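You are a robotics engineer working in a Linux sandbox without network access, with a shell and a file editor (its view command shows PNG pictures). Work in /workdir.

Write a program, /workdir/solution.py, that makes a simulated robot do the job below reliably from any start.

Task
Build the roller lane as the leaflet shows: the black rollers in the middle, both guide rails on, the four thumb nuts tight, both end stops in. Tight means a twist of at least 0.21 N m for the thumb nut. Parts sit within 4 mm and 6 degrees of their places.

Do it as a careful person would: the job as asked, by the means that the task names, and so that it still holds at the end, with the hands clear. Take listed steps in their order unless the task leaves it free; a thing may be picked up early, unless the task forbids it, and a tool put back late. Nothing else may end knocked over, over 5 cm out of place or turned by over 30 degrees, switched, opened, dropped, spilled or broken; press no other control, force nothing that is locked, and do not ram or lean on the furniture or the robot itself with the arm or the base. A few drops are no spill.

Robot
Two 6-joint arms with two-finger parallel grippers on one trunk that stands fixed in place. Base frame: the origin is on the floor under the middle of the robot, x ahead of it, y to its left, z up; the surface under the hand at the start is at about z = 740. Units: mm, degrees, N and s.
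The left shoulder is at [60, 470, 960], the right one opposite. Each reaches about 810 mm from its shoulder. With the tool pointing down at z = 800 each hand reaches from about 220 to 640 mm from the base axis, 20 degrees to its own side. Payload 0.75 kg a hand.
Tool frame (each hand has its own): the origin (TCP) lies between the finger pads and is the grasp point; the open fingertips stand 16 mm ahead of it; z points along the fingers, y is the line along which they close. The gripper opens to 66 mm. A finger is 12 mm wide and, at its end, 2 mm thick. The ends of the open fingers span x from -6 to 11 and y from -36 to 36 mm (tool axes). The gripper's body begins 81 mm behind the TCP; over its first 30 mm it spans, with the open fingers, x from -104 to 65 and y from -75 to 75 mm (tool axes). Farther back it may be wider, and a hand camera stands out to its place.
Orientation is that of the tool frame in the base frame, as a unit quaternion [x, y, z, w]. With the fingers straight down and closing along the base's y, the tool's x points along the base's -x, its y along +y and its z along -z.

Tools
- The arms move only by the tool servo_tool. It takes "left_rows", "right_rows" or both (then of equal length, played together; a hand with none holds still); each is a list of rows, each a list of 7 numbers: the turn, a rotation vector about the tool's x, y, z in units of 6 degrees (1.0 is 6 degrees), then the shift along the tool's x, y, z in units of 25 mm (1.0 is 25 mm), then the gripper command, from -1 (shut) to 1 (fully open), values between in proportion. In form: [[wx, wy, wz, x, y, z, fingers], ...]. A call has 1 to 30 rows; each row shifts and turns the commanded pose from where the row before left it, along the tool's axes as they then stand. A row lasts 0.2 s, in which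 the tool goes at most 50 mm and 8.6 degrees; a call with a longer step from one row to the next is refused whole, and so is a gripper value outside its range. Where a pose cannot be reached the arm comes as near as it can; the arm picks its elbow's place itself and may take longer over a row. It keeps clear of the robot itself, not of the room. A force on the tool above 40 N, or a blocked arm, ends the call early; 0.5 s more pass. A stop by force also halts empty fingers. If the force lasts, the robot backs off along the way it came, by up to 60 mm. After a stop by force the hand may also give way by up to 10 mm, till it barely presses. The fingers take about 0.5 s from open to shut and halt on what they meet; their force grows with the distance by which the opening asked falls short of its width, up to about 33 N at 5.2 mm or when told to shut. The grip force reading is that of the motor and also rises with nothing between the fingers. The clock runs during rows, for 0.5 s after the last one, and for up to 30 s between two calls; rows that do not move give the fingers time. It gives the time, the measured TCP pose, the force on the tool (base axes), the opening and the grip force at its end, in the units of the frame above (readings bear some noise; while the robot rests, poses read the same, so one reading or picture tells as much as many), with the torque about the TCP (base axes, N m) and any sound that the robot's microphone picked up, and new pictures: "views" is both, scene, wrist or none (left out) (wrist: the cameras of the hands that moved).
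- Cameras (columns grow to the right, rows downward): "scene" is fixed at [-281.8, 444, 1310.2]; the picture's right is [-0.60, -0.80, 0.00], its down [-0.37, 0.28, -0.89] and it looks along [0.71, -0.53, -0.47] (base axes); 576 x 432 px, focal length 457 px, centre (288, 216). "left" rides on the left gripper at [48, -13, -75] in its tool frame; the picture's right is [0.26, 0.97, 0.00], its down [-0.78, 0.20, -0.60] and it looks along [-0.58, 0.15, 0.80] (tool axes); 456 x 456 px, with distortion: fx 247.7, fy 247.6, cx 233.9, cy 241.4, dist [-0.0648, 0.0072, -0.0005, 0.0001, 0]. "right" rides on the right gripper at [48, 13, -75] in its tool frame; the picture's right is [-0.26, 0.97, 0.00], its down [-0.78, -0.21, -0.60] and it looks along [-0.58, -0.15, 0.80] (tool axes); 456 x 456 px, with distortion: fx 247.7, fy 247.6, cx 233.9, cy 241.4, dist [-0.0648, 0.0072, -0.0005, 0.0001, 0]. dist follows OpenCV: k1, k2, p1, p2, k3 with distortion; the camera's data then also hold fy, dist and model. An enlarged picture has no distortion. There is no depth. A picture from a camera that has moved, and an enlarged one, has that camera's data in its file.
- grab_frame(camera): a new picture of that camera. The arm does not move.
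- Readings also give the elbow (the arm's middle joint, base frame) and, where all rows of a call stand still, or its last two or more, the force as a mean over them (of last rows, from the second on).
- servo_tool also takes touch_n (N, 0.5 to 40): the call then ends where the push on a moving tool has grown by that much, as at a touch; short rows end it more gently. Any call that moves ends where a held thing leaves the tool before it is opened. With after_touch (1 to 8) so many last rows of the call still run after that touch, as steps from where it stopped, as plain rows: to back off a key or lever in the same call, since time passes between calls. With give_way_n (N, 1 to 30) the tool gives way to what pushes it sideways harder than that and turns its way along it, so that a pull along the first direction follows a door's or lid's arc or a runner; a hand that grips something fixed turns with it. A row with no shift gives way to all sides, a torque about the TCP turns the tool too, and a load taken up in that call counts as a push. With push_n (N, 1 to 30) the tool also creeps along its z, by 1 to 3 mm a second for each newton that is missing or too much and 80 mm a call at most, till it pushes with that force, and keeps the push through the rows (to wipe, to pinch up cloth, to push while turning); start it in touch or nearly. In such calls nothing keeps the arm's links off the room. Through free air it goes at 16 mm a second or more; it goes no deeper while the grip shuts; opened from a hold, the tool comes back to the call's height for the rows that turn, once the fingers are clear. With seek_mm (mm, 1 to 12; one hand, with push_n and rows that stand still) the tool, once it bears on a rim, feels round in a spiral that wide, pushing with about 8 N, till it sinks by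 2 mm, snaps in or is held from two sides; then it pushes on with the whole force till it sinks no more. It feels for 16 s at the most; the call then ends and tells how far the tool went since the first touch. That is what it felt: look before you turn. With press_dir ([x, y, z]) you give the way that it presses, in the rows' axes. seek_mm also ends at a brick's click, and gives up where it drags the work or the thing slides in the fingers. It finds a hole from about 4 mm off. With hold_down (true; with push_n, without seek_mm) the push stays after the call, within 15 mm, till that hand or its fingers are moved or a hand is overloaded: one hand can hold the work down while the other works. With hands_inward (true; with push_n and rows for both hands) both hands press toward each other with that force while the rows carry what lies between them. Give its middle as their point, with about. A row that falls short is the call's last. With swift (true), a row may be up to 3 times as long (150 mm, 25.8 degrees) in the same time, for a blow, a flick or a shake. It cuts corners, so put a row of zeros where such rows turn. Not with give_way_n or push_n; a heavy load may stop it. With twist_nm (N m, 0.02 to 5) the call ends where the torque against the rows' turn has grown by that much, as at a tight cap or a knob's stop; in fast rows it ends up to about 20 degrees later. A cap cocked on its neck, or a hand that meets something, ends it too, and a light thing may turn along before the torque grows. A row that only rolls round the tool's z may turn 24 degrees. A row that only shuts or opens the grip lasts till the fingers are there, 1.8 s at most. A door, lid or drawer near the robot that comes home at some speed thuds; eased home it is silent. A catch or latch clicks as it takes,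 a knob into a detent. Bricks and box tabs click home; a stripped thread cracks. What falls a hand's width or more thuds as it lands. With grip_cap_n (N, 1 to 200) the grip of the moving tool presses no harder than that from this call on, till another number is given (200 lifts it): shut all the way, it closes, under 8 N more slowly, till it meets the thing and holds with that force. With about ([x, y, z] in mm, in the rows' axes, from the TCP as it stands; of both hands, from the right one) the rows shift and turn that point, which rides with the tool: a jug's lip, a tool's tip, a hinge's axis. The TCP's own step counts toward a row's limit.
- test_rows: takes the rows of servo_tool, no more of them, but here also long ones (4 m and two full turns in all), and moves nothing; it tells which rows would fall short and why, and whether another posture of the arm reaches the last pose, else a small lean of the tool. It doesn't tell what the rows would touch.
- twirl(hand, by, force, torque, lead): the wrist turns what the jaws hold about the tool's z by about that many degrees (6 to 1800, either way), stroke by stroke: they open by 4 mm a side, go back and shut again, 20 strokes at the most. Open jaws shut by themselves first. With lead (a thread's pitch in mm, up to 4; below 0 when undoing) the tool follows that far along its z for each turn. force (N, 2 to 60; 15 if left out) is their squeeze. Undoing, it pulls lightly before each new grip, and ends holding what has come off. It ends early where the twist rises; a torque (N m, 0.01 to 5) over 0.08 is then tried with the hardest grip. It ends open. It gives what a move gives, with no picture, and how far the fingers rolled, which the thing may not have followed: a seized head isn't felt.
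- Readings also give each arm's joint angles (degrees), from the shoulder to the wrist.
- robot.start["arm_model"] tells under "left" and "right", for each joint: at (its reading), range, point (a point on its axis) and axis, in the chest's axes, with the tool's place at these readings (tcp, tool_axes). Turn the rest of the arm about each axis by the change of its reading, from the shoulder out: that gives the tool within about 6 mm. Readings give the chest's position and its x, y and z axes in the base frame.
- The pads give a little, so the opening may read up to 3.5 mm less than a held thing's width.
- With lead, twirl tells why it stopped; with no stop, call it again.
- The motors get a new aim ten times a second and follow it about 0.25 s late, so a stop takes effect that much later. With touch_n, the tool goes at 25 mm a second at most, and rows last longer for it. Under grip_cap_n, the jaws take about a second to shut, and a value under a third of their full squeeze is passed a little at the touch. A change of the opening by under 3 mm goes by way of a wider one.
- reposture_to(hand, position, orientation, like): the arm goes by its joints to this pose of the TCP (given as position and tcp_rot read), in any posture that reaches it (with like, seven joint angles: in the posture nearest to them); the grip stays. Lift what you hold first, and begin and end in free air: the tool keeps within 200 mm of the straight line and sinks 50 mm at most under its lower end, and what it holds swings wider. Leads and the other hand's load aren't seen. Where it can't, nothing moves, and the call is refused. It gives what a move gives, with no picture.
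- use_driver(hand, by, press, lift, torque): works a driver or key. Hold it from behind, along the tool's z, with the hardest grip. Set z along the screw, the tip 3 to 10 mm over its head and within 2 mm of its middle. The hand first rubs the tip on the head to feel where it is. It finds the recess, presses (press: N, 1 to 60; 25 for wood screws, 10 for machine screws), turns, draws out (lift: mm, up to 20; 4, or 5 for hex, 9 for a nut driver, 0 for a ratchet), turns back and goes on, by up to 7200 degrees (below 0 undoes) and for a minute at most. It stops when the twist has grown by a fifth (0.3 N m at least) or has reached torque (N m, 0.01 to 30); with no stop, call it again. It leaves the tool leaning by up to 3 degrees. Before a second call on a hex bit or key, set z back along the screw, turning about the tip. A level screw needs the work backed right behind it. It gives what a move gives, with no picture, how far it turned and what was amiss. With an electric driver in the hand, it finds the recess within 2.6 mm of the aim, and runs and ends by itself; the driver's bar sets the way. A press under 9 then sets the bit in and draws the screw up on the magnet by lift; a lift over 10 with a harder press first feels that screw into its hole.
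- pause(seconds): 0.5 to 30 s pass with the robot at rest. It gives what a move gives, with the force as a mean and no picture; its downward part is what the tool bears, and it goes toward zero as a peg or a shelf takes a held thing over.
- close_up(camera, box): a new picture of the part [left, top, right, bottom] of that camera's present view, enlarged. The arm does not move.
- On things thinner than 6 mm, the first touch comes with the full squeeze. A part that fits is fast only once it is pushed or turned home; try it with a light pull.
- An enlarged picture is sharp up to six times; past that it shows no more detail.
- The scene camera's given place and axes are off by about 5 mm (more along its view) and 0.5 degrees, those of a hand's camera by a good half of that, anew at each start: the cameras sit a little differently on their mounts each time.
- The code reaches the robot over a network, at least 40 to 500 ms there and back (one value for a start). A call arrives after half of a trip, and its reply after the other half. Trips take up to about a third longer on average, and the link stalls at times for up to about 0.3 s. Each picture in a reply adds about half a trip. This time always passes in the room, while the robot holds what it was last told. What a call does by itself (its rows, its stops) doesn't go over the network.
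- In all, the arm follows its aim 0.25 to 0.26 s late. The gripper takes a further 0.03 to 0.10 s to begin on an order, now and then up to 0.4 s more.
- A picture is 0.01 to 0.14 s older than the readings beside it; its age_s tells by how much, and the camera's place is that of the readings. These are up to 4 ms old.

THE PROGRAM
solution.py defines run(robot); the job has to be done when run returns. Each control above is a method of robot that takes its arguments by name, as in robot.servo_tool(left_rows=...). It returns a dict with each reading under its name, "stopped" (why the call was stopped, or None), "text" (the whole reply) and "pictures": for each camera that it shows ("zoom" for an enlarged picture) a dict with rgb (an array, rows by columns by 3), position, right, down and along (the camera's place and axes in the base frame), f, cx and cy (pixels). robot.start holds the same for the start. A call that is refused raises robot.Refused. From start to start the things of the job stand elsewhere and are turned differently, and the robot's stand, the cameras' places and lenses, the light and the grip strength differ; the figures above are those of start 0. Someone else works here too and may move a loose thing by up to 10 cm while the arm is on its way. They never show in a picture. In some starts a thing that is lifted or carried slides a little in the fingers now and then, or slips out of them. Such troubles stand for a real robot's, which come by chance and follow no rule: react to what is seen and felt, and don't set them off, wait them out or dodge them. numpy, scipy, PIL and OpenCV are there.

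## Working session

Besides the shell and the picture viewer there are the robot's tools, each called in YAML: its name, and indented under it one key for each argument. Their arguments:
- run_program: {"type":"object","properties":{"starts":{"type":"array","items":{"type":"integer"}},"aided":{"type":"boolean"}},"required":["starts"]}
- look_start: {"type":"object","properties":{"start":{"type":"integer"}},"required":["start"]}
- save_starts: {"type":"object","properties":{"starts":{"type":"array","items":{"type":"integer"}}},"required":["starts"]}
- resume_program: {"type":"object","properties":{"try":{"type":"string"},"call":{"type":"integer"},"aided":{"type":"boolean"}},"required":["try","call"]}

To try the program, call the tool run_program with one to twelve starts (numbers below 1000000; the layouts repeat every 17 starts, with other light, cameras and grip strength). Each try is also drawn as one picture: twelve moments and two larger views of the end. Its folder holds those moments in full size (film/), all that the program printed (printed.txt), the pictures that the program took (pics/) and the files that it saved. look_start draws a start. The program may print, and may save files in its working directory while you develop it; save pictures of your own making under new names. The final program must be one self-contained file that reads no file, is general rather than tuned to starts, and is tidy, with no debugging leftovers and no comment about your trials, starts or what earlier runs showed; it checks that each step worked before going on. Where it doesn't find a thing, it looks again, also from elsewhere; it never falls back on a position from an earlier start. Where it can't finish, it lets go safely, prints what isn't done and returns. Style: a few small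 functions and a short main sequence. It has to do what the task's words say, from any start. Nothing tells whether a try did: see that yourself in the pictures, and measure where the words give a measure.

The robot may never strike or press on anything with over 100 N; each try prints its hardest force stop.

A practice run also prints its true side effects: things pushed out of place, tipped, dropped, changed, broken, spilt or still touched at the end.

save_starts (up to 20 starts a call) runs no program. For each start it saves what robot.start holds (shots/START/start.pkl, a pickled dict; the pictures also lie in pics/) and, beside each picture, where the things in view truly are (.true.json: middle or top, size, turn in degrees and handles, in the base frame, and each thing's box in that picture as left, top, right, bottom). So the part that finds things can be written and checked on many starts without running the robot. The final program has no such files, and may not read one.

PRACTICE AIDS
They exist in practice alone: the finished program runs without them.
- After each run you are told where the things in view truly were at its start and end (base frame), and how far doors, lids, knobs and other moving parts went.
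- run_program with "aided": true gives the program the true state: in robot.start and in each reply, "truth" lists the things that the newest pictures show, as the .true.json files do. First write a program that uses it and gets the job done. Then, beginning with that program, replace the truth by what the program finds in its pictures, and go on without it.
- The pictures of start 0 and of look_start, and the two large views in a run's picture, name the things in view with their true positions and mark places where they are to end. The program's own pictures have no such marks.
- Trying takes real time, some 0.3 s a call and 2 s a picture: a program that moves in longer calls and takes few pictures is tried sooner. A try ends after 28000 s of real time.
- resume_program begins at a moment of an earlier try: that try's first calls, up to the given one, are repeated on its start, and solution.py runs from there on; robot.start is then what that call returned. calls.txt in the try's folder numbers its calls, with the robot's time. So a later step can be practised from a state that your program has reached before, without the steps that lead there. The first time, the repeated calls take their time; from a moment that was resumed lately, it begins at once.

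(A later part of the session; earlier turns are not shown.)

```bash
cd /workdir; cat src/c_vision.py
```

```text
# ---------------------------------------------------------------- seeing

PIXEL_MIDDLE, EDGE_NOISE, SHAPE_NOISE = .5, 1.0, .35
# Colours relative to the table top.
PAINTS = {"table": (1, 1, 1), "black": (.2, .2, .2), "hand": (.2, .2, .2), "cap": (.42, .42, .44),
          "grey": (.62, .62, .65), "steel": (.75, .75, .75), "mirror": (.7, .7, .7), "blue": (.25, .42, .85),
          "red": (.85, .2, .2), "yellow": (1.05, .82, .15), "brass": (.65, .48, .08), "bore": (.2, .03, .03)}
PAINT_NAMES = list(PAINTS)
PAINT_RGB = np.array(list(PAINTS.values()), float)


def paint_ids(*names):
    return [PAINT_NAMES.index(n) for n in names]


def likeness(rgb):
    """How much white-balanced pixels look like each paint, from 0 to 1."""
    r, g, b = np.moveaxis(rgb, -1, 0)
    most, mean = np.maximum(rgb.max(-1), .12), rgb.mean(-1)
    ramp = lambda value, none, full: np.clip((value - none) / (full - none), 0, 1)
    like = {"blue": ramp((b - r) / most, .15, .35), "red": ramp((r - g - np.abs(g - b)) / most, .1, .25),
            "yellow": ramp(np.minimum(g - b, 2 * (g - .55 * r)) / most, .15, .35)}
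    plain, dark = 1 - sum(like.values()).clip(0, 1), ramp(most, .7, .5)
    like.update(table=plain * ramp(mean, .3, .5), grey=plain * ramp(mean, 1.05, .9), cap=plain * ramp(mean, .85, .65),
                steel=np.ones_like(plain), mirror=np.ones_like(plain), brass=like["yellow"], black=dark, hand=dark,
                bore=np.maximum(dark, like["red"]))
    return np.stack([like[name] for name in PAINT_NAMES])


class Picture:
    """One picture and the camera body that took it."""

    def __init__(self, data, camera):
        self.camera, self.f = camera, data["f"]
        self.scale = np.array([data["f"], data.get("fy", data["f"])])
        self.centre = np.array([data["cx"], data["cy"]]) - PIXEL_MIDDLE
        self.dist = np.array(data.get("dist", np.zeros(5)), float)
        self.size = np.array(data["rgb"].shape[1::-1])
        self.raw = data["rgb"].astype(np.float32)
        self.rgb = None

    def project(self, points):
        """Pixels and depths of points."""
        p = apply(inv(self.camera.pose), points)
        xy = np.clip(p[..., :2] / np.maximum(p[..., 2:], 1e-3), -1.6, 1.6)
        k1, k2, p1, p2, k3 = self.dist
        r2 = (xy ** 2).sum(-1, keepdims=True)
        xy = xy * (1 + r2 * (k1 + r2 * (k2 + r2 * k3)) + 2 * xy @ [[p2], [p1]]) + r2 * [p2, p1]
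        return xy * self.scale + self.centre, p[..., 2]

    def rays(self, pixels):
        xy = (np.asarray(pixels, float).reshape(-1, 1, 2) - self.centre) / self.scale
        xy = cv2.undistortPoints(xy, np.eye(3), self.dist).reshape(-1, 2)
        return unit(np.c_[xy, np.ones(len(xy))]) @ self.camera.pose[:3, :3].T

    def inside(self, pixels, margin=0):
        return ((pixels > margin) & (pixels < self.size - 1 - margin)).all(-1)

    def sample(self, pixels, image=None):
        pixels = np.asarray(pixels, np.float32)
        image = self.rgb if image is None else image
        return cv2.remap(image, pixels[..., 0], pixels[..., 1], cv2.INTER_LINEAR, borderMode=cv2.BORDER_REPLICATE)

    def balance(self, bodies):
        """Scales the colours so that the table top is white."""
        grid = np.mgrid[4:self.size[0]:12, 4:self.size[1]:12].reshape(2, -1).T
        seen = self.raw[grid[:, 1], grid[:, 0]]
        paint = cast(bodies, self.camera.position, self.rays(grid))[1]
        plain = (np.ptp(seen, axis=1) < .3 * seen.max(1)) & (seen.max(1) > 70)
        table = plain & (paint == 0)
        chosen = seen[table if table.sum() > 30 else plain if plain.sum() > 30 else ...]
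        self.rgb = self.raw / np.maximum(np.median(chosen, axis=0), 40)

    def expect(self, bodies):
        """Notes what the known things hide, and which colours they do not account for."""
        bodies = [b for b in bodies if b is not self.camera.parent]
        if self.rgb is None:
            self.balance(bodies)
        grid = np.mgrid[1:self.size[1] + 2:3, 1:self.size[0] + 2:3]
        distance, paint, _ = cast(bodies, self.camera.position, self.rays(grid[::-1].reshape(2, -1).T))
        full = lambda a: a.reshape(grid.shape[1:]).repeat(3, 0).repeat(3, 1)[:self.size[1], :self.size[0]]
        self.distance, paint = full(distance), full(paint)
        self.vote = 2 * likeness(self.rgb) - 1
        for number in np.unique(paint[paint > 0]):
            self.vote[number][cv2.dilate(np.uint8(paint == number), np.ones((5, 5))) > 0] *= 0

    def support(self, points, paints):
        """For points that should have these paints: 1 if they are seen so, -1 if not, 0 if hidden."""
        pixels, depth = self.project(points)
        column, row = np.moveaxis(pixels.round().clip(0, self.size - 1).astype(int), -1, 0)
        free = self.distance[row, column] > np.linalg.norm(points - self.camera.position, axis=-1) - 6
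        return self.vote[paints, row, column] * (free & self.inside(pixels) & (depth > 15))


def cast(bodies, eye, rays):
    """Distance, paint and body number of what each ray meets first."""
    distance = np.full(len(rays), np.inf)
    paint, owner = np.zeros(len(rays), int), np.full(len(rays), -1)
    for number, body in enumerate(bodies):
        t = body.pose
        local_eye, local_rays = apply(inv(t), eye), rays @ t[:3, :3]
        for solid in body.solids:
            to = solid.middle - local_eye
            reach = to @ to - solid.radius ** 2
            near = np.flatnonzero(local_rays @ to > (np.sqrt(reach) if reach > 0 else -np.inf))
            if len(near):
                d = solid.hit(local_eye, local_rays[near])
                nearer = d < distance[near]
                near = near[nearer]
                distance[near], paint[near], owner[near] = d[nearer], PAINT_NAMES.index(solid.paint), number
    return distance, paint, owner


def vague(inner, outer):
    """Which pairs of paints give an edge whose sign of contrast is not known."""
    shiny, dark = paint_ids("steel", "mirror"), paint_ids("black", "hand", "cap", "blue", "red", "yellow")
    return (np.isin(inner, shiny) & ~np.isin(outer, dark)) | (np.isin(outer, shiny) & ~np.isin(inner, dark))


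def usable(inner, outer):
    """Which pairs of paints give an edge that is worth looking for."""
    clear = (np.linalg.norm(PAINT_RGB[inner] - PAINT_RGB[outer], axis=1) > .3) & ~vague(inner, outer)
    return (clear | np.isin(inner, paint_ids("mirror"))) & (outer != PAINT_NAMES.index("hand"))


class Edges:
    """Points along the visible outlines of some bodies in a picture."""

    def __init__(self, picture, bodies, wanted, step=4.0, clear=2.5):
        self.picture, self.bodies = picture, bodies
        eye = picture.camera.position
        ends, owner, paint = [np.zeros((0, 2, 3))], [], []
        for number, body in enumerate(bodies):
            if any(body is w for w in wanted):
                t = body.pose
                local_eye = apply(inv(t), eye)
                for solid in body.solids:
                    if solid.sharp:
                        ends.append(apply(t, solid.outline(local_eye)))
                        owner += [number] * len(ends[-1])
                        paint += [PAINT_NAMES.index(solid.paint)] * len(ends[-1])
        ends = np.concatenate(ends)
        along = ends[:, 1] - ends[:, 0]
        pixels, depth = picture.project(ends)
        aside = ((pixels < 0).all(1) | (pixels > picture.size).all(1)).any(1) & (depth > 15).all(1)
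        counts = np.ceil(np.linalg.norm(along, axis=1) * picture.f / 200 + 1e-6).astype(int).clip(1, 600) * ~aside
        edge = np.repeat(np.arange(len(ends)), counts)
        share = (np.arange(len(edge)) - np.repeat(np.cumsum(counts) - counts, counts) + .5) / counts[edge]
        points = ends[edge, 0] + along[edge] * share[:, None]
        pixels, depth = picture.project(points)
        side = cross(unit(points - eye), along[edge] / counts[edge, None])
        length = np.linalg.norm(side, axis=1) * picture.f / np.maximum(depth, 1)
        length *= (depth > 15) & picture.inside(pixels, 3)
        keep = np.diff(np.floor(np.cumsum(length) / step), prepend=0) > 0
        points, side, depth, edge = points[keep], unit(side[keep]), depth[keep], edge[keep]
        owner, paint = np.array(owner, int)[edge], np.array(paint, int)[edge]
        offsets = np.array([-clear, -.3, .3, clear])[:, None, None] * side * (depth / picture.f)[:, None]
        distance, met, who = (a.reshape(4, -1) for a in cast(bodies, eye, unit(points + offsets - eye).reshape(-1, 3)))
        own = (met == paint) & (who == owner)
        flip = own[2] & ~own[1]
        side[flip] *= -1
        met[:, flip], own[:, flip], distance[:, flip] = met[::-1, flip], own[::-1, flip], distance[::-1, flip]
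        far = np.linalg.norm(points - eye, axis=1)
        keep = own[0] & own[1] & (met[2] == met[3]) & (distance[2] > far - 3) & usable(paint, met[2])
        self.owner, self.inner, self.outer = owner[keep], paint[keep], met[2, keep]
        self.local, self.local_side = points[keep], side[keep]
        for number in np.unique(self.owner):
            mine, back = self.owner == number, inv(bodies[number].pose)
            self.local[mine] = apply(back, self.local[mine])
            self.local_side[mine] = self.local_side[mine] @ back[:3, :3].T
        self.locate()
        self.first = self.pixels

    def fresh(self):
        """Whether the points have moved so little that they still lie on the visible outlines."""
        return np.abs(self.pixels - self.first).max(initial=0) < 2

    def locate(self):
        """Where the points now lie, in space and in the picture."""
        self.points, self.side = self.local.copy(), self.local_side.copy()
        for number in np.unique(self.owner):
            mine, t = self.owner == number, self.bodies[number].pose
            self.points[mine], self.side[mine] = apply(t, self.local[mine]), self.local_side[mine] @ t[:3, :3].T
        self.pixels = self.picture.project(self.points)[0]
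        along = cross(self.side, unit(self.points - self.picture.camera.position))
        tangent = unit(self.picture.project(self.points + .1 * along)[0] - self.pixels)
        outward = (self.picture.project(self.points + .1 * self.side)[0] - self.pixels) / .1
        self.normal = tangent[:, ::-1] * [1, -1]
        rate = (outward * self.normal).sum(1)
        self.normal *= np.sign(rate)[:, None]
        self.rate = np.abs(rate)
        self.noise = np.maximum(EDGE_NOISE, SHAPE_NOISE * self.rate)

    def strength(self, offsets):
        """How much the picture looks like each edge at these distances across it."""
        picture, gaps = self.picture, np.arange(offsets[0] - 2.5, offsets[-1] + 2.6, .5)
        line = self.pixels[:, None] + gaps[None, :, None] * self.normal[:, None]
        sideways = (self.normal[:, ::-1] * [1, -1])[:, None]
        rgb = sum(picture.sample(line + k * sideways) for k in (-1, 0, 1)) / 3
        either = vague(self.inner, self.outer)[:, None]
        level = (rgb * unit(np.where(either, 1, PAINT_RGB[self.outer] - PAINT_RGB[self.inner]))[:, None]).sum(2)
        slope = (level[:, 7:-3] + level[:, 6:-4] - level[:, 4:-6] - level[:, 3:-7]) / 2
        slope = np.where(either, 1.5 * np.abs(slope), slope)
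        like, rows = likeness(rgb), np.arange(len(rgb))
        fitting = like[self.inner, rows, :-10] * (.3 + .7 * like[self.outer, rows, 10:])
        return slope, fitting * picture.inside(line[:, 5:-5], 1)

    def match(self, reach):
        """Finds each edge in the picture, up to reach pixels away."""
        self.found, self.quality = self.pixels, np.zeros(len(self.pixels))
        if not len(self.pixels):
            return
        reach = np.broadcast_to(reach, len(self.pixels))
        widest = np.ceil(reach.max()) + 1
        offsets = np.arange(-widest, widest + .1, .5)
        slope, fitting = self.strength(offsets)
        peak = np.zeros_like(slope, bool)
        peak[:, 1:-1] = (slope[:, 1:-1] >= slope[:, :-2]) & (slope[:, 1:-1] > slope[:, 2:])
        score = np.sqrt(slope.clip(0, .5)) * fitting * peak * (1 - .5 * (offsets / reach[:, None]) ** 2).clip(0)
        rows, best = np.arange(len(slope)), score.argmax(1).clip(1, len(offsets) - 2)
        a, b, c = (slope[rows, best + k] for k in (-1, 0, 1))
        exact = offsets[best] + .25 * ((a - c) / np.minimum(a - 2 * b + c, -1e-6)).clip(-1, 1)
        self.found = self.pixels + exact[:, None] * self.normal
        self.quality = np.clip((b - .04) / .12, 0, 1) * fitting[rows, best] * (score[rows, best] > 0)

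    def of(self, body):
        """Which of the points belong to a body; for None, all."""
        return np.array([body is None or b is body for b in self.bodies])[self.owner]

    def error(self):
        return ((self.found - self.pixels) * self.normal).sum(1)

    def jacobian(self, free):
        """Pixels that each point moves outward for a small twist of each free body."""
        columns = []
        for body in free:
            t = body.pose
            sign = np.array([b.rides_on(body) for b in self.bodies], float) - self.picture.camera.rides_on(body)
            side = self.side @ t[:3, :3] * (self.rate * sign[self.owner])[:, None]
            columns += [side, np.radians(cross(apply(inv(t), self.points), side))]
        return np.hstack(columns)


def agreement(edges, body=None):
    """The share of a body's edge points that the pictures show where they belong, and how many there are in all."""
    good = np.concatenate([((e.quality > .3) & (np.abs(e.error()) < 1.2 * e.noise))[e.of(body)] for e in edges])
    return good.sum() / max(len(good), 1), len(good)


def fit(pictures, bodies, wanted, free, rounds=6, widest=14.0, priors=None):
    """Moves the free bodies till the outlines of the wanted ones match the pictures."""
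    priors = priors or [b.local.copy() for b in free]
    firmness = np.zeros((6 * len(free),) * 2)
    for k, body in enumerate(free):
        firmness[6 * k:6 * k + 6, 6 * k:6 * k + 6] = np.linalg.inv(body.cov)
    prior_cov = cov = np.linalg.inv(firmness)
    sights = [[b for b in bodies if b is not p.camera.parent] for p in pictures]
    for picture, sight in zip(pictures, sights):
        if picture.rgb is None:
            picture.balance(sight)
    edges = [None] * len(pictures)
    for k in range(rounds):
        limit = widest * (2.5 / widest) ** (k / max(rounds - 2, 1))
        edges = [e if e and e.fresh() else Edges(p, sight, wanted) for e, p, sight in zip(edges, pictures, sights)]
        for e in edges:
            j = e.jacobian(free)
            doubt = np.sqrt(((j @ prior_cov) * j).sum(1))
            e.reach = np.maximum(np.minimum(2 + 2.5 * doubt, limit), 2.5 * e.noise)
            e.match(e.reach)
        for inner in range(4):
            normal = firmness.copy()
            pull = firmness @ np.concatenate([to_twist(inv(b.local) @ p) for b, p in zip(free, priors)])
            for e in edges:
                j, error = e.jacobian(free), e.error()
                scale = np.maximum(e.reach * .5 * .6 ** inner, .6 * e.noise)
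                weight = e.quality / (1 + (error / scale) ** 2) ** 2 / np.maximum(scale, e.noise) ** 2
                normal += j.T @ (j * weight[:, None])
                pull += j.T @ (error * weight)
            cov = np.linalg.inv(normal)
            for body, twist in zip(free, (cov @ pull).reshape(-1, 6)):
                body.local = body.local @ from_twist(twist)
            for e in edges:
                e.locate()
    return edges, [cov[6 * k:6 * k + 6, 6 * k:6 * k + 6] for k in range(len(free))]


def probes(solids, each=3.0):
    """Points just inside the telling solids of a shape, and their paints."""
    dice, points, paints = np.random.default_rng(0), [], []
    for solid in solids:
        if solid.sharp and solid.paint not in ("steel", "mirror", "brass", "bore"):
            n = int(each * solid.radius ** .5) + 1
            a, b = solid.corners[dice.integers(len(solid.corners), size=(2, n))] - solid.middle
            inset = (1 - 4 / np.ptp(solid.corners, axis=0)).clip(.3)
            points += list(solid.middle + inset * (a + (b - a) * dice.uniform(-.1, 1.1, (n, 1)).clip(0, 1)))
            paints += paint_ids(solid.paint) * n
    return np.array(points), np.array(paints)


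def in_poses(points, poses):
    return points @ np.swapaxes(poses[:, :3, :3], 1, 2) + poses[:, None, :3, 3]


def by_colour(pictures, points, paints):
    """A judge of a thing's poses by the colours at some points on it; each picture adds from -1 to 1."""
    return lambda poses: sum(p.support(in_poses(points, poses), paints).mean(1) for p in pictures)


def by_outline(edges, body, half=1.2):
    """A judge of a body's poses, near its present one, by how sharply the pictures change across its outline."""
    def judge(poses):
        total = np.zeros(len(poses))
        for e in (e for e in edges if e.of(body).any()):
            mine, grey = e.of(body), e.picture.rgb.mean(2)
            pixels = e.picture.project(in_poses(e.local[mine], poses))[0]
            across = e.normal[mine] * np.maximum(half * e.rate[mine, None], 1.5)
            steps = np.abs(np.diff([e.picture.sample(pixels + k * across, grey) for k in (-3, -1, 1, 3)], axis=0))
            total += (steps[1] - np.minimum(steps[0], steps[2])).clip(0, .12).sum(1)
        return total
    return judge


def hunt(judge, poses, jump):
    """The pose, among these or some jumps (mm, degrees) from the best of them, that a judge likes best."""
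    dice, poses = np.random.default_rng(0), np.array(poses)
    for scale in (1, 1, .7, .5, .3, .2, .1):
        best = poses[np.argsort(-judge(poses), kind="stable")[:8]]
        jumps = dice.normal(size=(400, 6)) * jump * scale
        poses = np.concatenate([best, best[np.arange(400) % len(best)] @ [from_twist(v) for v in jumps]])
    return poses[judge(poses).argmax()]
```

```bash
cd /workdir; cat src/d_arm.py src/e_cell.py
```

```text
# ---------------------------------------------------------------- the arms

OPEN, PAD = 66.0, np.array([2.5, 0, 10])


def as_rows(poses, width):
    twists = [to_twist(inv(a) @ b) for a, b in zip(poses, poses[1:])]
    return [np.r_[v[3:] / 6, v[:3] / 25, np.clip(width / 33 - 1, -1, 1)].tolist() for v in twists]


def camera_pose(data):
    u, _, v = np.linalg.svd(np.c_[data["right"], data["down"], data["along"]])
    return pose(data["position"], u @ v)


class Slack:
    """Learns from pictures how far a tool truly lies from where its motors read it."""

    # Joint zeros, sag, gear errors, the place of the frame, that of the fingers, and what drifts as the arm moves.
    SIGMA = np.r_[[1.0, 1.5, 2, 3, 3, 3], [.3] * 4, [.15] * 12, [15, 15, 4, .3, .3, 1.2], [.4, .3, .5, .15, .15, .15],
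                  [.05, .05, .06, .12, .12, .12], [.25] * 3]
    DRIFT = slice(34, 43)

    def __init__(self, shoulder):
        self.shoulder, self.at = shoulder, None
        self.mean, self.cov = np.zeros(len(self.SIGMA)), np.diag(self.SIGMA ** 2)

    def features(self, read):
        q = joints(self.shoulder, read)
        per_joint, p, back = jacobian(self.shoulder, q), read[:3, 3], read[:3, :3].T
        _, axes, points = links(self.shoulder, q)
        sag = (axes * cross(p - 110 * read[:3, 2] - points, -Z)).sum(1)[1:5] / [300, 200, 100, 100]
        base = np.block([[back, back @ np.radians(cross(np.eye(3), p - [500, 0, TABLE_Z])).T], [0 * back, back]])
        q = np.radians(q)
        return np.hstack([per_joint, per_joint[:, 1:5] * sag, per_joint * np.sin(q), per_joint * np.cos(q),
                          base, np.eye(6), per_joint, np.eye(6)[:, :3]])

    def moved(self, read):
        """Lets the local part of what was learnt fade with the way gone."""
        if self.at is not None:
            far, turned = gap(self.at, read)
            keep = np.ones(len(self.mean))
            keep[self.DRIFT] = np.exp(-far / 200 - turned / 50)
            self.mean = self.mean * keep
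            self.cov = self.cov * np.outer(keep, keep) + np.diag((1 - keep ** 2) * self.SIGMA ** 2)
        self.at = read

    def true(self, read):
        return read @ from_twist(self.features(read) @ self.mean)

    def read(self, true, rounds=3):
        read = true
        for _ in range(rounds):
            read = true @ inv(from_twist(self.features(read) @ self.mean))
        return read

    def doubt(self, read):
        f = self.features(read)
        return f @ self.cov @ f.T + spread(.15, .05)

    def learn(self, read, seen, seen_cov):
        f, doubt = self.features(read), self.doubt(read)
        gain = self.cov @ f.T @ np.linalg.inv(doubt)
        self.mean = self.mean + gain @ (to_twist(inv(read) @ seen) - f @ self.mean)
        self.cov = self.cov - gain @ (doubt - seen_cov) @ gain.T


class Arm:
    """One arm with its gripper and camera. Poses are true ones unless they are called read or command."""

    def __init__(self, cell, name):
        self.cell, self.name, self.side = cell, name, 1 if name == "left" else -1
        start = cell.robot.start
        self.shoulder = np.add(start["chest position"], start["arm_model"][name]["point"][1])
        self.slack = Slack(self.shoulder)
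        self.tool, self.limbs = Body(PALM), Body()
        self.fingers = [Body(solids, parent=self.tool) for solids in FINGERS]
        self.bodies = self.fingers + [self.tool, self.limbs]
        self.note(start)
        self.command, self.width, self.held = self.read, OPEN, None
        self.relax()
        self.camera = Body(local=inv(self.read) @ camera_pose(start["pictures"][name]), parent=self.tool,
                           cov=spread(2.5, 2, 3, .35, .35, .35))

    def note(self, reply):
        """Takes in the readings of a reply."""
        get = lambda key: reply[f"{self.name}_{key}"]
        self.read = pose(get("position"), Rotation.from_quat(get("tcp_rot")).as_matrix())
        self.posture, self.q = list(get("joint angles")), joints(self.shoulder, self.read)
        self.opening, self.force, self.torque = get("opening"), np.array(get("wrist_force")), np.array(get("ft_torque"))
        self.slack.moved(self.read)
        self.tool.local, self.tool.cov = self.slack.true(self.read), self.slack.doubt(self.read)
        for side, finger in zip((-1, 1), self.fingers):
            finger.local = pose([0, side * self.opening / 2, 0])
        self.limbs.solids = [Solid(*ends, "hand", sharp=False) for ends in limb_ends(self.shoulder, self.q)]

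    @property
    def pose(self):
        return self.tool.local

    @property
    def other(self):
        return self.cell.right if self.side > 0 else self.cell.left

    @property
    def mass(self):
        return MASSES[self.held.kind] if self.held else 0.0

    def relax(self):
        """Aims at where the arm is, so that it pushes on nothing."""
        self.target, self.aim, self.way, self.trim = self.q, self.q, np.zeros(6), np.zeros(6)

    def anchor(self):
        """Sets the robot's commanded pose anew, at where the arm is."""
        self.relax()
        self.command, command = self.read, links(self.shoulder, self.q + lead(self.shoulder, self.q, 0, self.mass))[0]
        with suppress(Trouble):
            self.cell.call("reposture_to", hand=self.name, position=command[:3, 3].tolist(), like=self.posture,
                           orientation=Rotation.from_matrix(command[:3, :3]).as_quat().tolist())
            self.command = command

    def angles(self, goal):
        return joints(self.shoulder, self.slack.read(goal))

    def rows(self, q, width):
        """The rows toward these joint angles, each joint led by as much as its friction holds it back."""
        ahead = q + self.trim
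        turning = np.abs(ahead - self.aim) > [.03, .2, .06, .06, .06, .06]
        self.way = np.where(turning, np.sign(ahead - self.aim), self.way)
        led = (ahead + lead(self.shoulder, q, self.way, self.mass)).clip(JOINT_LOW, JOINT_HIGH)
        start, command = self.command, links(self.shoulder, led)[0]
        far, turned = gap(start, command)
        n = int(max(far / 45, turned / 8.3)) + 1
        self.aim, self.target, self.command, self.width = np.where(turning, ahead, self.aim), q, command, width
        return as_rows([blend(start, command, k / n) for k in range(n + 1)], width)

    def can_follow(self, path):
        """Whether the robot finds a path within its reach and clear of itself."""
        poses = [self.command] + [links(self.shoulder, q)[0] for q in path[::-(len(path) // 30 + 1)][::-1]]
        return "fall short" not in self.cell.call("test_rows", **{f"{self.name}_rows": as_rows(poses, self.width)})["text"]

    def play(self, path, widths=None, **options):
        """Runs through joint angles. Tells whether it was stopped."""
        widths = np.broadcast_to(self.width if widths is None else widths, len(path))
        rows = [row for q, width in zip(path, widths) for row in self.rows(q, float(width))]
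        for k in range(0, len(rows), 30):
            reply = self.cell.call("servo_tool", **{f"{self.name}_rows": rows[k:k + 30]}, **options)
            if reply["stopped"] or "out of reach" in reply["text"]:
                self.anchor()
                return True
        return False

    def set_fingers(self, width, **options):
        return self.play([self.target] * 2, width, **options)

    @property
    def goal(self):
        """The pose that the arm was last sent to."""
        return self.slack.true(links(self.shoulder, self.target)[0])

    def line(self, goal, step=8.0):
        """Joint angles along a straight line to a pose."""
        start, end = links(self.shoulder, self.target)[0], self.slack.read(goal)
        far, turned = gap(start, end)
        n = int(max(far / step, 3 * turned / step)) + 1
        return [joints(self.shoulder, blend(start, end, (k + 1) / n)) for k in range(n)]

    def room(self, read, mass, bearable):
        """How far a pose and a load leave the arm from each of its limits; from 1 on it is at ease."""
        q, far = joints(self.shoulder, read), np.linalg.norm(read[:3, 3] - HAND * read[:3, 2] - self.shoulder)
        return np.array([(602 - far) / 25, (far - 200) / 60, (69.6 - q[1]) / 5, (110 - abs(q[3])) / 60, (q[4] - 12) / 20,
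                         (121 - q[4]) / 15, (168 - abs(q[5])) / 30, (125 - abs(q[0])) / 20,
                         (bearable - sum(burden(self.shoulder, q, mass))) / 2.2])

    def strain(self, goal, mass=0.0, bearable=HOLDS):
        """How near to its limits a pose and a load take the arm: 0 is easy, infinite is out of reach."""
        if np.linalg.norm(goal[:3, 3] - HAND * goal[:3, 2] - self.shoulder) > 620:
            return np.inf
        room = self.room(goal, mass, bearable)
        if -.3 < room.min() < .6:
            room = self.room(self.slack.read(goal, 1), mass, bearable)
        return np.inf if room.min() < 0 else ((1 - room).clip(0) ** 2).sum()

    def clearance(self, goal, obstacles, width=None, load=None):
        """How far the arm, with the tool at a pose and a load in the fingers, is from touching anything."""
        half = (self.width if width is None else width) / 2
        corners = [ends.reshape(-1, 3) for ends in limb_ends(self.shoulder, joints(self.shoulder, goal))]
        corners += corners_of((PALM, goal), *((solids, goal @ pose([0, s * half, 0])) for s, solids in zip((-1, 1), FINGERS)))
        corners += corners_of((load.solids, goal @ load.local)) if load else []
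        distances = Hull(corners).distances(obstacles, goal[:3, :3])
        return min(distances[:len(PALM) + 2].min() - 4, distances.min())

    def miss(self, goal, points):
        """How far some points that ride on the tool are from where the goal puts them."""
        return apply(goal, points) - apply(self.pose, points)

    def steps(self, points, shifts, tilt=(0, 0, 0), shoulder_cost=5.0):
        """Joint steps that shift points on the tool, with as little tilt and work for the sticky shoulder as may be."""
        j = jacobian(self.shoulder, self.q)
        rates = [self.pose[:3, :3] @ (j[:3] + np.radians(cross(j[3:].T, p)).T) for p in points]
        weight = np.tile([1, 1, .6], len(points)) / np.sqrt(len(points))
        a = np.vstack([np.vstack(rates) * weight[:, None], j[3:], np.diag([.7, shoulder_cost, .7, .5, .5, .3])])
        return np.linalg.lstsq(a, np.r_[np.ravel(shifts) * weight, tilt, np.zeros(6)], rcond=None)[0]

    def correct(self, goal, points, gain=.7, play=0.0, **more):
        """Trims the command by a share of what these points miss their places by, beyond some play."""
        miss = self.miss(goal, points)
        miss *= (1 - play / np.linalg.norm(miss, axis=1, keepdims=True).clip(1e-6)).clip(0)
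        self.trim = self.trim + gain * self.steps(points, miss, to_twist(inv(self.pose) @ goal)[3:], **more)

    def settle(self, goal, within=1.0, points=(PAD,), tries=8):
        """Corrects the command till these points on the tool rest where the goal puts them."""
        for _ in range(tries):
            if np.linalg.norm(self.miss(goal, points) * [1, 1, .6], axis=1).max() < within:
                return True
            self.correct(goal, points, shoulder_cost=2.5)
            if self.play([self.angles(goal)]):
                break
        return False


# ---------------------------------------------------------------- the work place

class Cell:
    """The robot, and what it knows of the things on the table."""

    def __init__(self, robot):
        self.robot = robot
        self.frame = Body(frame_solids(), pose([520, 0, TABLE_Z]))
        self.stands = Body(stand_solids(), parent=self.frame)
        self.bounds = Body(bound_solids(), parent=self.frame)
        self.trunk = Body(trunk_solids(), pose(robot.start["chest position"]))
        self.parts, self.built, self.tight = [], {}, set()
        self.arms = self.left, self.right = Arm(self, "left"), Arm(self, "right")
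        self.scene_camera = Body(local=camera_pose(robot.start["pictures"]["scene"]), cov=spread(20, 1))

    def call(self, tool, **arguments):
        try:
            reply = getattr(self.robot, tool)(**arguments)
        except self.robot.Refused as refusal:
            raise Trouble(f"{tool} was refused: {refusal}")
        if "left_position" in reply:
            for arm in self.arms:
                arm.note(reply)
        return reply

    def add(self, kind, where, parent=None):
        self.parts.append(Body(SHAPES[kind], kind=kind))
        self.parts[-1].put(where, parent, spread(3, 3, 2, 2, 2, 2))
        return self.parts[-1]

    def forget(self, part):
        self.parts.remove(part)
        self.built = {seat: p for seat, p in self.built.items() if p is not part}

    def on(self, parent):
        """The parts that ride on the frame or on a tool or, for None, lie loose."""
        return [p for p in self.parts if p.parent is parent]

    def missing(self):
        return [kind for kind, count in COUNTS.items() if sum(p.kind == kind for p in self.parts) < count]

    def bodies(self):
        return [self.frame, self.stands] + self.parts + self.left.bodies + self.right.bodies

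    def obstacles(self, arm, skip=(), with_other=True):
        """What an arm must keep clear of."""
        things = [self.frame, self.stands, self.bounds, self.trunk] + self.parts + arm.other.bodies * with_other
        return Hull(corners_of(*((b.solids, b.pose) for b in things if b not in skip and not b.rides_on(arm.tool))))

    def picture(self, arm=None, around=None):
        """A picture from a hand's camera or the scene camera, enlarged around some points if they are given."""
        name, camera = (arm.name, arm.camera) if arm else ("scene", self.scene_camera)
        if around is not None:
            whole = Picture(self.robot.start["pictures"][name], camera)
            pixels = whole.project(around)[0]
            zoom = np.clip((whole.size / (np.ptp(pixels, axis=0) + 24)).min(), 1, 6)
            half = whole.size / zoom / 2
            middle = np.clip((pixels.min(0) + pixels.max(0)) / 2, half, whole.size - half)
            if zoom > 1.15:
                corners = np.r_[middle - half, middle + half].round().astype(int).tolist()
                return Picture(self.call("close_up", camera=name, box=corners)["pictures"]["zoom"], camera)
        return Picture(self.call("grab_frame", camera=name)["pictures"][name], camera)

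    def measure(self, pictures, parts=(), learn=True):
        """Fits these parts, and the hands and cameras that matter, to the pictures. Returns the matched edges."""
        arms = [a for a in self.arms if any(b.rides_on(a.tool) for b in [*(p.camera for p in pictures), *parts])]
        carriers = [a.tool for a in arms] + [self.scene_camera] * any(p.camera is self.scene_camera for p in pictures)
        believed = [b.local for b in carriers]
        wanted = [self.frame, self.stands, *parts, *self.on(self.frame), *(f for a in arms for f in a.fingers if a.held)]
        edges, covs = fit(pictures, self.bodies(), wanted, [*carriers, *parts])
        if learn and agreement(edges)[0] > .5:
            for arm, cov in zip(arms, covs):
                arm.slack.learn(arm.read, arm.pose, cov)
                arm.tool.cov = arm.slack.doubt(arm.read)
        else:
            for body, local in zip(carriers, believed):
                body.local = local
        return edges
```

```bash
cd /workdir; cat src/f_move.py src/g_find.py
```

```text
# ---------------------------------------------------------------- finding a way

def grip(point, lean):
    """Tool pose on a part: the pads at this point of it, closing along its y, the fingers leaning toward its x."""
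    rotation = turn(Y, -lean) @ np.diag([-1.0, 1, -1])
    return pose(point - rotation @ PAD, rotation)


def way_out(tool):
    """The steepest direction in which a thing slides out from between the fingers."""
    return unit(Z - tool[:3, 1] * tool[2, 1])


def raised(arm, tool, by):
    """A pose higher up, drawn toward the shoulder as far as the reach demands."""
    inward = unit((arm.shoulder - tool[:3, 3]) * [1, 1, 0])
    poses = (shifted(tool, by * Z + back * inward) for back in (0, 10, 25, 50, -25, -60))
    return next((p for p in poses if arm.strain(p) < np.inf), None)


def routes(arm, goal):
    """Ways to a pose as corners in the joints: straight, over what is in the way, and drawn back toward the shoulder."""
    here, end = arm.goal, arm.angles(goal)
    for up, down in ((0, 0), (0, 40), (40, 0), (40, 40), (0, 90), (90, 0), (90, 40), (40, 90), (90, 90), (150, 150)):
        lifted = [raised(arm, tool, by) for tool, by in ((here, up), (goal, down)) if by]
        if all(tool is not None for tool in lifted):
            yield [arm.target] + [arm.angles(tool) for tool in lifted] + [end]
    dice = np.random.default_rng(0)
    for _ in range(60):
        vias = [q + dice.normal([0, -18, 12, 0, 10, 0], [12, 14, 14, 10, 15, 15]) for q in (arm.target, end)]
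        if all(arm.strain(arm.slack.true(links(arm.shoulder, q)[0])) < np.inf for q in vias):
            yield [arm.target, *vias, end]


def travel(arm, goal, margin=18.0):
    """Takes an arm to a pose through free air."""
    obstacles = arm.cell.obstacles(arm)
    room = lambda tool: arm.clearance(tool, obstacles, load=arm.held)
    ends = [(tool[:3, 3], room(tool)) for tool in (arm.goal, goal)]
    best = (-margin / 2, None)
    for corners in routes(arm, goal):
        path, worst = [q for a, b in zip(corners, corners[1:]) for q in sweep(arm.shoulder, a, b)], 0.0
        for tool in (arm.slack.true(links(arm.shoulder, q)[0]) for q in path):
            needed = min([margin] + [least - 3 + .15 * np.linalg.norm(tool[:3, 3] - p) for p, least in ends])
            worst = min(worst, room(tool) - needed)
            if worst < best[0]:
                break
        if worst > best[0] and arm.can_follow(path):
            best = (worst, path)
        if best[0] == 0:
            break
    if best[1] is None:
        raise Trouble(f"no free way for the {arm.name} arm")
    arm.trim = np.zeros(6)
    if arm.play(best[1]):
        raise Trouble(f"the {arm.name} arm was stopped on its way")
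    trace("travel", arm.name, len(best[1]), best[0], arm.q - arm.target)  #dbg


def park(arm):
    """Takes an arm to its own side, out of the other one's way."""
    goal = pose(arm.shoulder + [290, -arm.side * 40, 20], turn(Z, -arm.side * 8) @ np.diag([-1.0, 1, -1]))
    if max(gap(arm.goal, goal)) > 15:
        travel(arm, goal)


def look_at(arm, points, near=220.0, slope=40.0):
    """Takes a hand to where its camera has a free view of these points, at best from so near and so steeply."""
    cell, middle, options = arm.cell, np.mean(points, axis=0), []
    for azimuth in range(0, 360, 20):
        for steep in (22, 35, 50, 65, 80):
            rotation = turn(Z, azimuth) @ turn(Y, steep - 70) @ np.diag([-1.0, 1, -1])
            sight = rotation @ turn(Y, -20) @ Z
            for far in near * np.array([.8, 1, 1.3, 1.7, 2.2]):
                tool = pose(middle - far * sight - rotation @ arm.camera.local[:3, 3], rotation)
                options.append((abs(np.log(far / near)) * 1.5 + abs(steep - slope) / 60, tool))
    options.sort(key=lambda o: o[0])
    obstacles = cell.obstacles(arm)
    sight = [b for b in cell.bodies() if not b.rides_on(arm.tool) and b is not arm.limbs]
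    best = (np.inf, None)
    for cost, tool in options:
        if cost > best[0]:
            break
        q = joints(arm.shoulder, tool)
        cost += arm.strain(tool) + (np.maximum([abs(q[0]) - 60, q[2] - 125, abs(q[5]) - 110], 0) / [20, 20, 80]) @ [1, 1, 1]
        if cost < best[0]:
            eye = (tool @ arm.camera.local)[:3, 3]
            hidden = cast(sight, eye, unit(points - eye))[0] < np.linalg.norm(points - eye, axis=1) - 3
            cost += 4 * hidden.mean()
            if cost < best[0] and arm.clearance(tool, obstacles, load=arm.held) > 35:
                best = (cost, tool)
    if best[1] is None:
        raise Trouble(f"the {arm.name} camera finds no place to look from")
    travel(arm, best[1])


# ---------------------------------------------------------------- finding things

PROBES = {kind: probes(solids) for kind, solids in SHAPES.items()}
# Places on the table (lane axes) for the left and the right camera to look at, round by round.
LOOKS = [((-110, 190), (-130, -300)), ((-130, 40), (-110, -190)), ((0, 60), (-140, -430)),
         ((-230, 120), (-20, -80)), ((-200, 330), (-250, -230)), ((20, 260), (0, -430))]


def station_probe():
    """Points on the frame, on the stops in their holder and on the table beside the frame."""
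    sets = [probes(frame_solids(), 1.5)] + [(apply(t, PROBES["stop"][0]), PROBES["stop"][1]) for t in HOLDER]
    bare = [(x, y, 0) for x in (-45, 0, 45) for y in (-100, -50, 0, 50, 100)]
    bare += [(x, y, 0) for x in (-90, -45, 0, 45, 90) for y in (-222, 222)]
    sets += [(bare, np.zeros(len(bare), int))] * 2
    return tuple(np.concatenate(column) for column in zip(*sets))


def find_frame(cell, pictures, reach, step):
    """Where some pictures show the frame, within reach of where it is believed to be."""
    for picture in pictures:
        picture.expect(cell.left.bodies + cell.right.bodies)
    steps = np.arange(-reach, reach + 1, step)
    poses = [shifted(cell.frame.pose, [x, y, 0]) for x in steps for y in steps]
    return hunt(by_colour(pictures, *station_probe()), poses, [4, 4, 0, 0, 0, 0])


def align(cell, picture, carrier):
    """Sets a camera, or the hand that carries it, right by the frame in its picture. Tells whether that worked."""
    believed, apparent = carrier.local, find_frame(cell, [picture], 66, 6)
    best = (.55, believed)
    for yaw in (0, -5, 5):
        for x, y in ((0, 0), (0, 20), (0, -20), (15, 0), (-15, 0)):
            if best[0] < .72:
                carrier.local = cell.frame.pose @ inv(apparent @ pose([x, y, 0], turn(Z, yaw))) @ believed
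                wanted = [cell.frame, cell.stands, *cell.on(cell.frame)]
                share, count = agreement(fit([picture], cell.bodies(), wanted, [carrier], 8, 24, [believed])[0])
                best = max(best, (share * (count > 100), carrier.local), key=lambda b: b[0])
    carrier.local = best[1]
    trace("align", best[0], gap(believed, best[1]))  #dbg
    return best[1] is not believed


def align_hand(arm, picture):
    """Finds by the fingers how a hand's camera sits, and by the frame where the hand truly is."""
    cell = arm.cell
    fit([picture], cell.bodies(), arm.fingers, [arm.camera])
    return align(cell, picture, arm.tool) and bool(cell.measure([picture]))


def find_station(cell):
    """Finds the frame with its stands, and sets the cameras and both hands right by it."""
    cameras = {"scene": cell.scene_camera, "left": cell.left.camera, "right": cell.right.camera}
    pictures = [Picture(cell.robot.start["pictures"][name], camera) for name, camera in cameras.items()]
    cell.frame.local = find_frame(cell, pictures, 240, 12)
    for kind, places in (("stop", HOLDER), ("steel", RACK)):
        for place in places:
            cell.add(kind, cell.frame.pose @ place, cell.frame)
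    aligned = [align_hand(arm, picture) for arm, picture in zip(cell.arms, pictures[1:])]
    for arm in cell.arms:
        arm.anchor()
        park(arm)
    if align(cell, cell.picture(), cell.scene_camera):
        cell.scene_camera.cov = spread(1, .1)
    for arm, done in zip(cell.arms, aligned):
        for near, slope in ((330, 65), (400, 50), (280, 80), (350, 35)):
            look_at(arm, apply(cell.frame.pose, [[0, arm.side * 110, BAR_TOP]]), near, slope)
            arm.set_fingers(28)
            done = align_hand(arm, cell.picture(arm))
            arm.width = OPEN
            park(arm)
            if done:
                break
        else:
            raise Trouble(f"the {arm.name} camera does not find the frame")


def sort_rollers(cell):
    """Tells the black rollers in the rack from the steel ones."""
    rollers = [p for p in cell.parts if p.kind == "steel"]
    look_at(cell.left, np.array([p.position for p in rollers]) + ROLLER_RADIUS * Z, 300, 65)
    picture = cell.picture(cell.left)
    picture.expect(cell.left.bodies + cell.right.bodies)
    dark = by_colour([picture], *probes(SHAPES["black"][:1], 12))(np.array([p.pose for p in rollers]))
    trace("dark", dark)  #dbg
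    for k in np.argsort(-dark)[:COUNTS["black"]]:
        rollers[k].kind, rollers[k].solids = "black", SHAPES["black"]
    show(cell.measure([picture]), "rack")  #dbg


def shown(edges, part, least=.55):
    share, count = agreement(edges, part)
    return share > least and share * count >= 8


def confirm(cell, pictures, parts):
    """Corrects the places of these parts and forgets those that the pictures deny. Returns the matched edges."""
    for part in parts:
        part.cov = spread(2.5, 2.5, 1, 1, 1, 1.5)
    edges = cell.measure(pictures, parts)
    for part in parts:
        share, count = agreement(edges, part)
        if count >= 12 and share < .4:
            trace("denied", part.kind, part.position, share, count)  #dbg
            cell.forget(part)
    return edges


def stray_spots(cell, pictures, paint):
    """Places on the table where the pictures show a paint that nothing known accounts for."""
    spots = []
    for picture in pictures:
        rows, columns = np.nonzero(picture.vote[paint] > .6)
        if len(rows):
            eye, rays = picture.camera.position, picture.rays(np.c_[columns, rows])
            far = (TABLE_Z + 14 - eye[2]) / np.minimum(rays[:, 2], -1e-3)
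            spots += list((eye + rays * far[:, None])[far < picture.distance[rows, columns] + 5])
    spots = np.unique(np.round(apply(inv(cell.frame.pose), np.reshape(spots, (-1, 3)))[:, :2] / 6), axis=0) * 6
    spots = spots[(np.abs(spots - [-130, 0]) < [290, 640]).all(1)]
    return spots[::len(spots) // 250 + 1]


def discover(cell, pictures, kind):
    """Looks for a missing part, in each way that it can lie. Tells whether it is found."""
    for picture in pictures:
        picture.expect(cell.bodies() + [cell.bounds])
    points, paints = PROBES[kind]
    spots, found = stray_spots(cell, pictures, paints[0]), []
    floors = TRAY_Z * (np.abs(spots - TRAY) < TRAY_HALF).all(1)
    for rank, rest in enumerate(RESTS[kind] if len(spots) else []):
        turns = np.array([pose(rotation=turn(Z, a)) for a in range(0, 360, 60 if kind == "nut" else 8)])
        poses = np.concatenate([cell.frame.pose @ pose(at) @ turns for at in np.c_[spots, floors]])
        part = cell.add(kind, hunt(by_colour(pictures, apply(rest, points), paints), poses, [4, 4, 0, 0, 0, 4]) @ rest)
        edges = cell.measure(pictures, [part], learn=False)
        trace("   candidate", kind, rank, part.position, agreement(edges, part))  #dbg
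        if shown(edges, part):
            found.append((agreement(edges, part)[0] - .1 * (rank > 0), rank, part))
        cell.forget(part)
    cell.parts += [max(found)[2]] if found else []
    return bool(found)


def survey(cell):
    """Looks over the table, from more and more places, till every part is known."""
    arms = [arm for arm in cell.arms if not arm.held]
    for spots in LOOKS:
        for arm in arms:
            look_at(arm, apply(cell.frame.pose, [[*spots[arm.side < 0], 20]]), 320, 65)
        pictures = [cell.picture(arm) for arm in arms]
        confirm(cell, pictures, cell.on(None))
        for kind in cell.missing():
            while kind in cell.missing() and discover(cell, pictures, kind):
                pass
        show(confirm(cell, pictures, cell.on(None)), "survey")  #dbg
        report(cell)  #dbg
        if not cell.missing():
            return
    raise Trouble(f"no more of these can be found: {', '.join(cell.missing())}")


def close_looks(arm, part, helped=True):
    """Pictures of a part from the hand at it, and enlarged ones from the other hand and the scene camera."""
    points = apply(part.pose, KINDS[part.kind].points)
    around = np.vstack([points + [x, y, z] for x in (-24, 24) for y in (-24, 24) for z in (-28, 38)])
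    return [arm.cell.picture(arm), arm.cell.picture(None, around)] + [arm.cell.picture(arm.other, around) for _ in range(helped)]


def locate(cell, pictures, part, doubt):
    """Fits a part to the pictures, hunting for it farther off if need be. Tells whether they show it."""
    believed, part.cov = part.pose, spread(*doubt)
    edges = cell.measure(pictures, [part])
    show(edges, part.kind)  #dbg
    trace("locate", part.kind, to_twist(inv(believed) @ part.pose), [agreement([e], part) for e in edges])  #dbg
    if shown(edges, part, .7):
        return True
    pictures = [e.picture for e in edges if e is edges[0] or agreement([e])[0] > .25]
    edges = cell.measure(pictures, [part], learn=False)
    results = [(agreement(edges, part)[0] * shown(edges, part), part.pose)]
    for picture in pictures:
        picture.expect([b for b in cell.bodies() if b is not part])
    judge = by_outline(edges, part) if part.kind == "steel" else by_colour(pictures, *PROBES[part.kind])
    for scale in (1, 2, 4):
        part.put(hunt(judge, [believed], scale * np.array(doubt)), part.parent, part.cov)
        edges = cell.measure(pictures, [part], learn=False)
        trace("  hunted", to_twist(inv(believed) @ part.pose), [agreement([e], part) for e in edges])  #dbg
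        results.append((agreement(edges, part)[0] * shown(edges, part), part.pose))
    share, where = max(results, key=lambda r: r[0])
    part.put(where if share else believed, part.parent, part.cov)
    return share > 0
```

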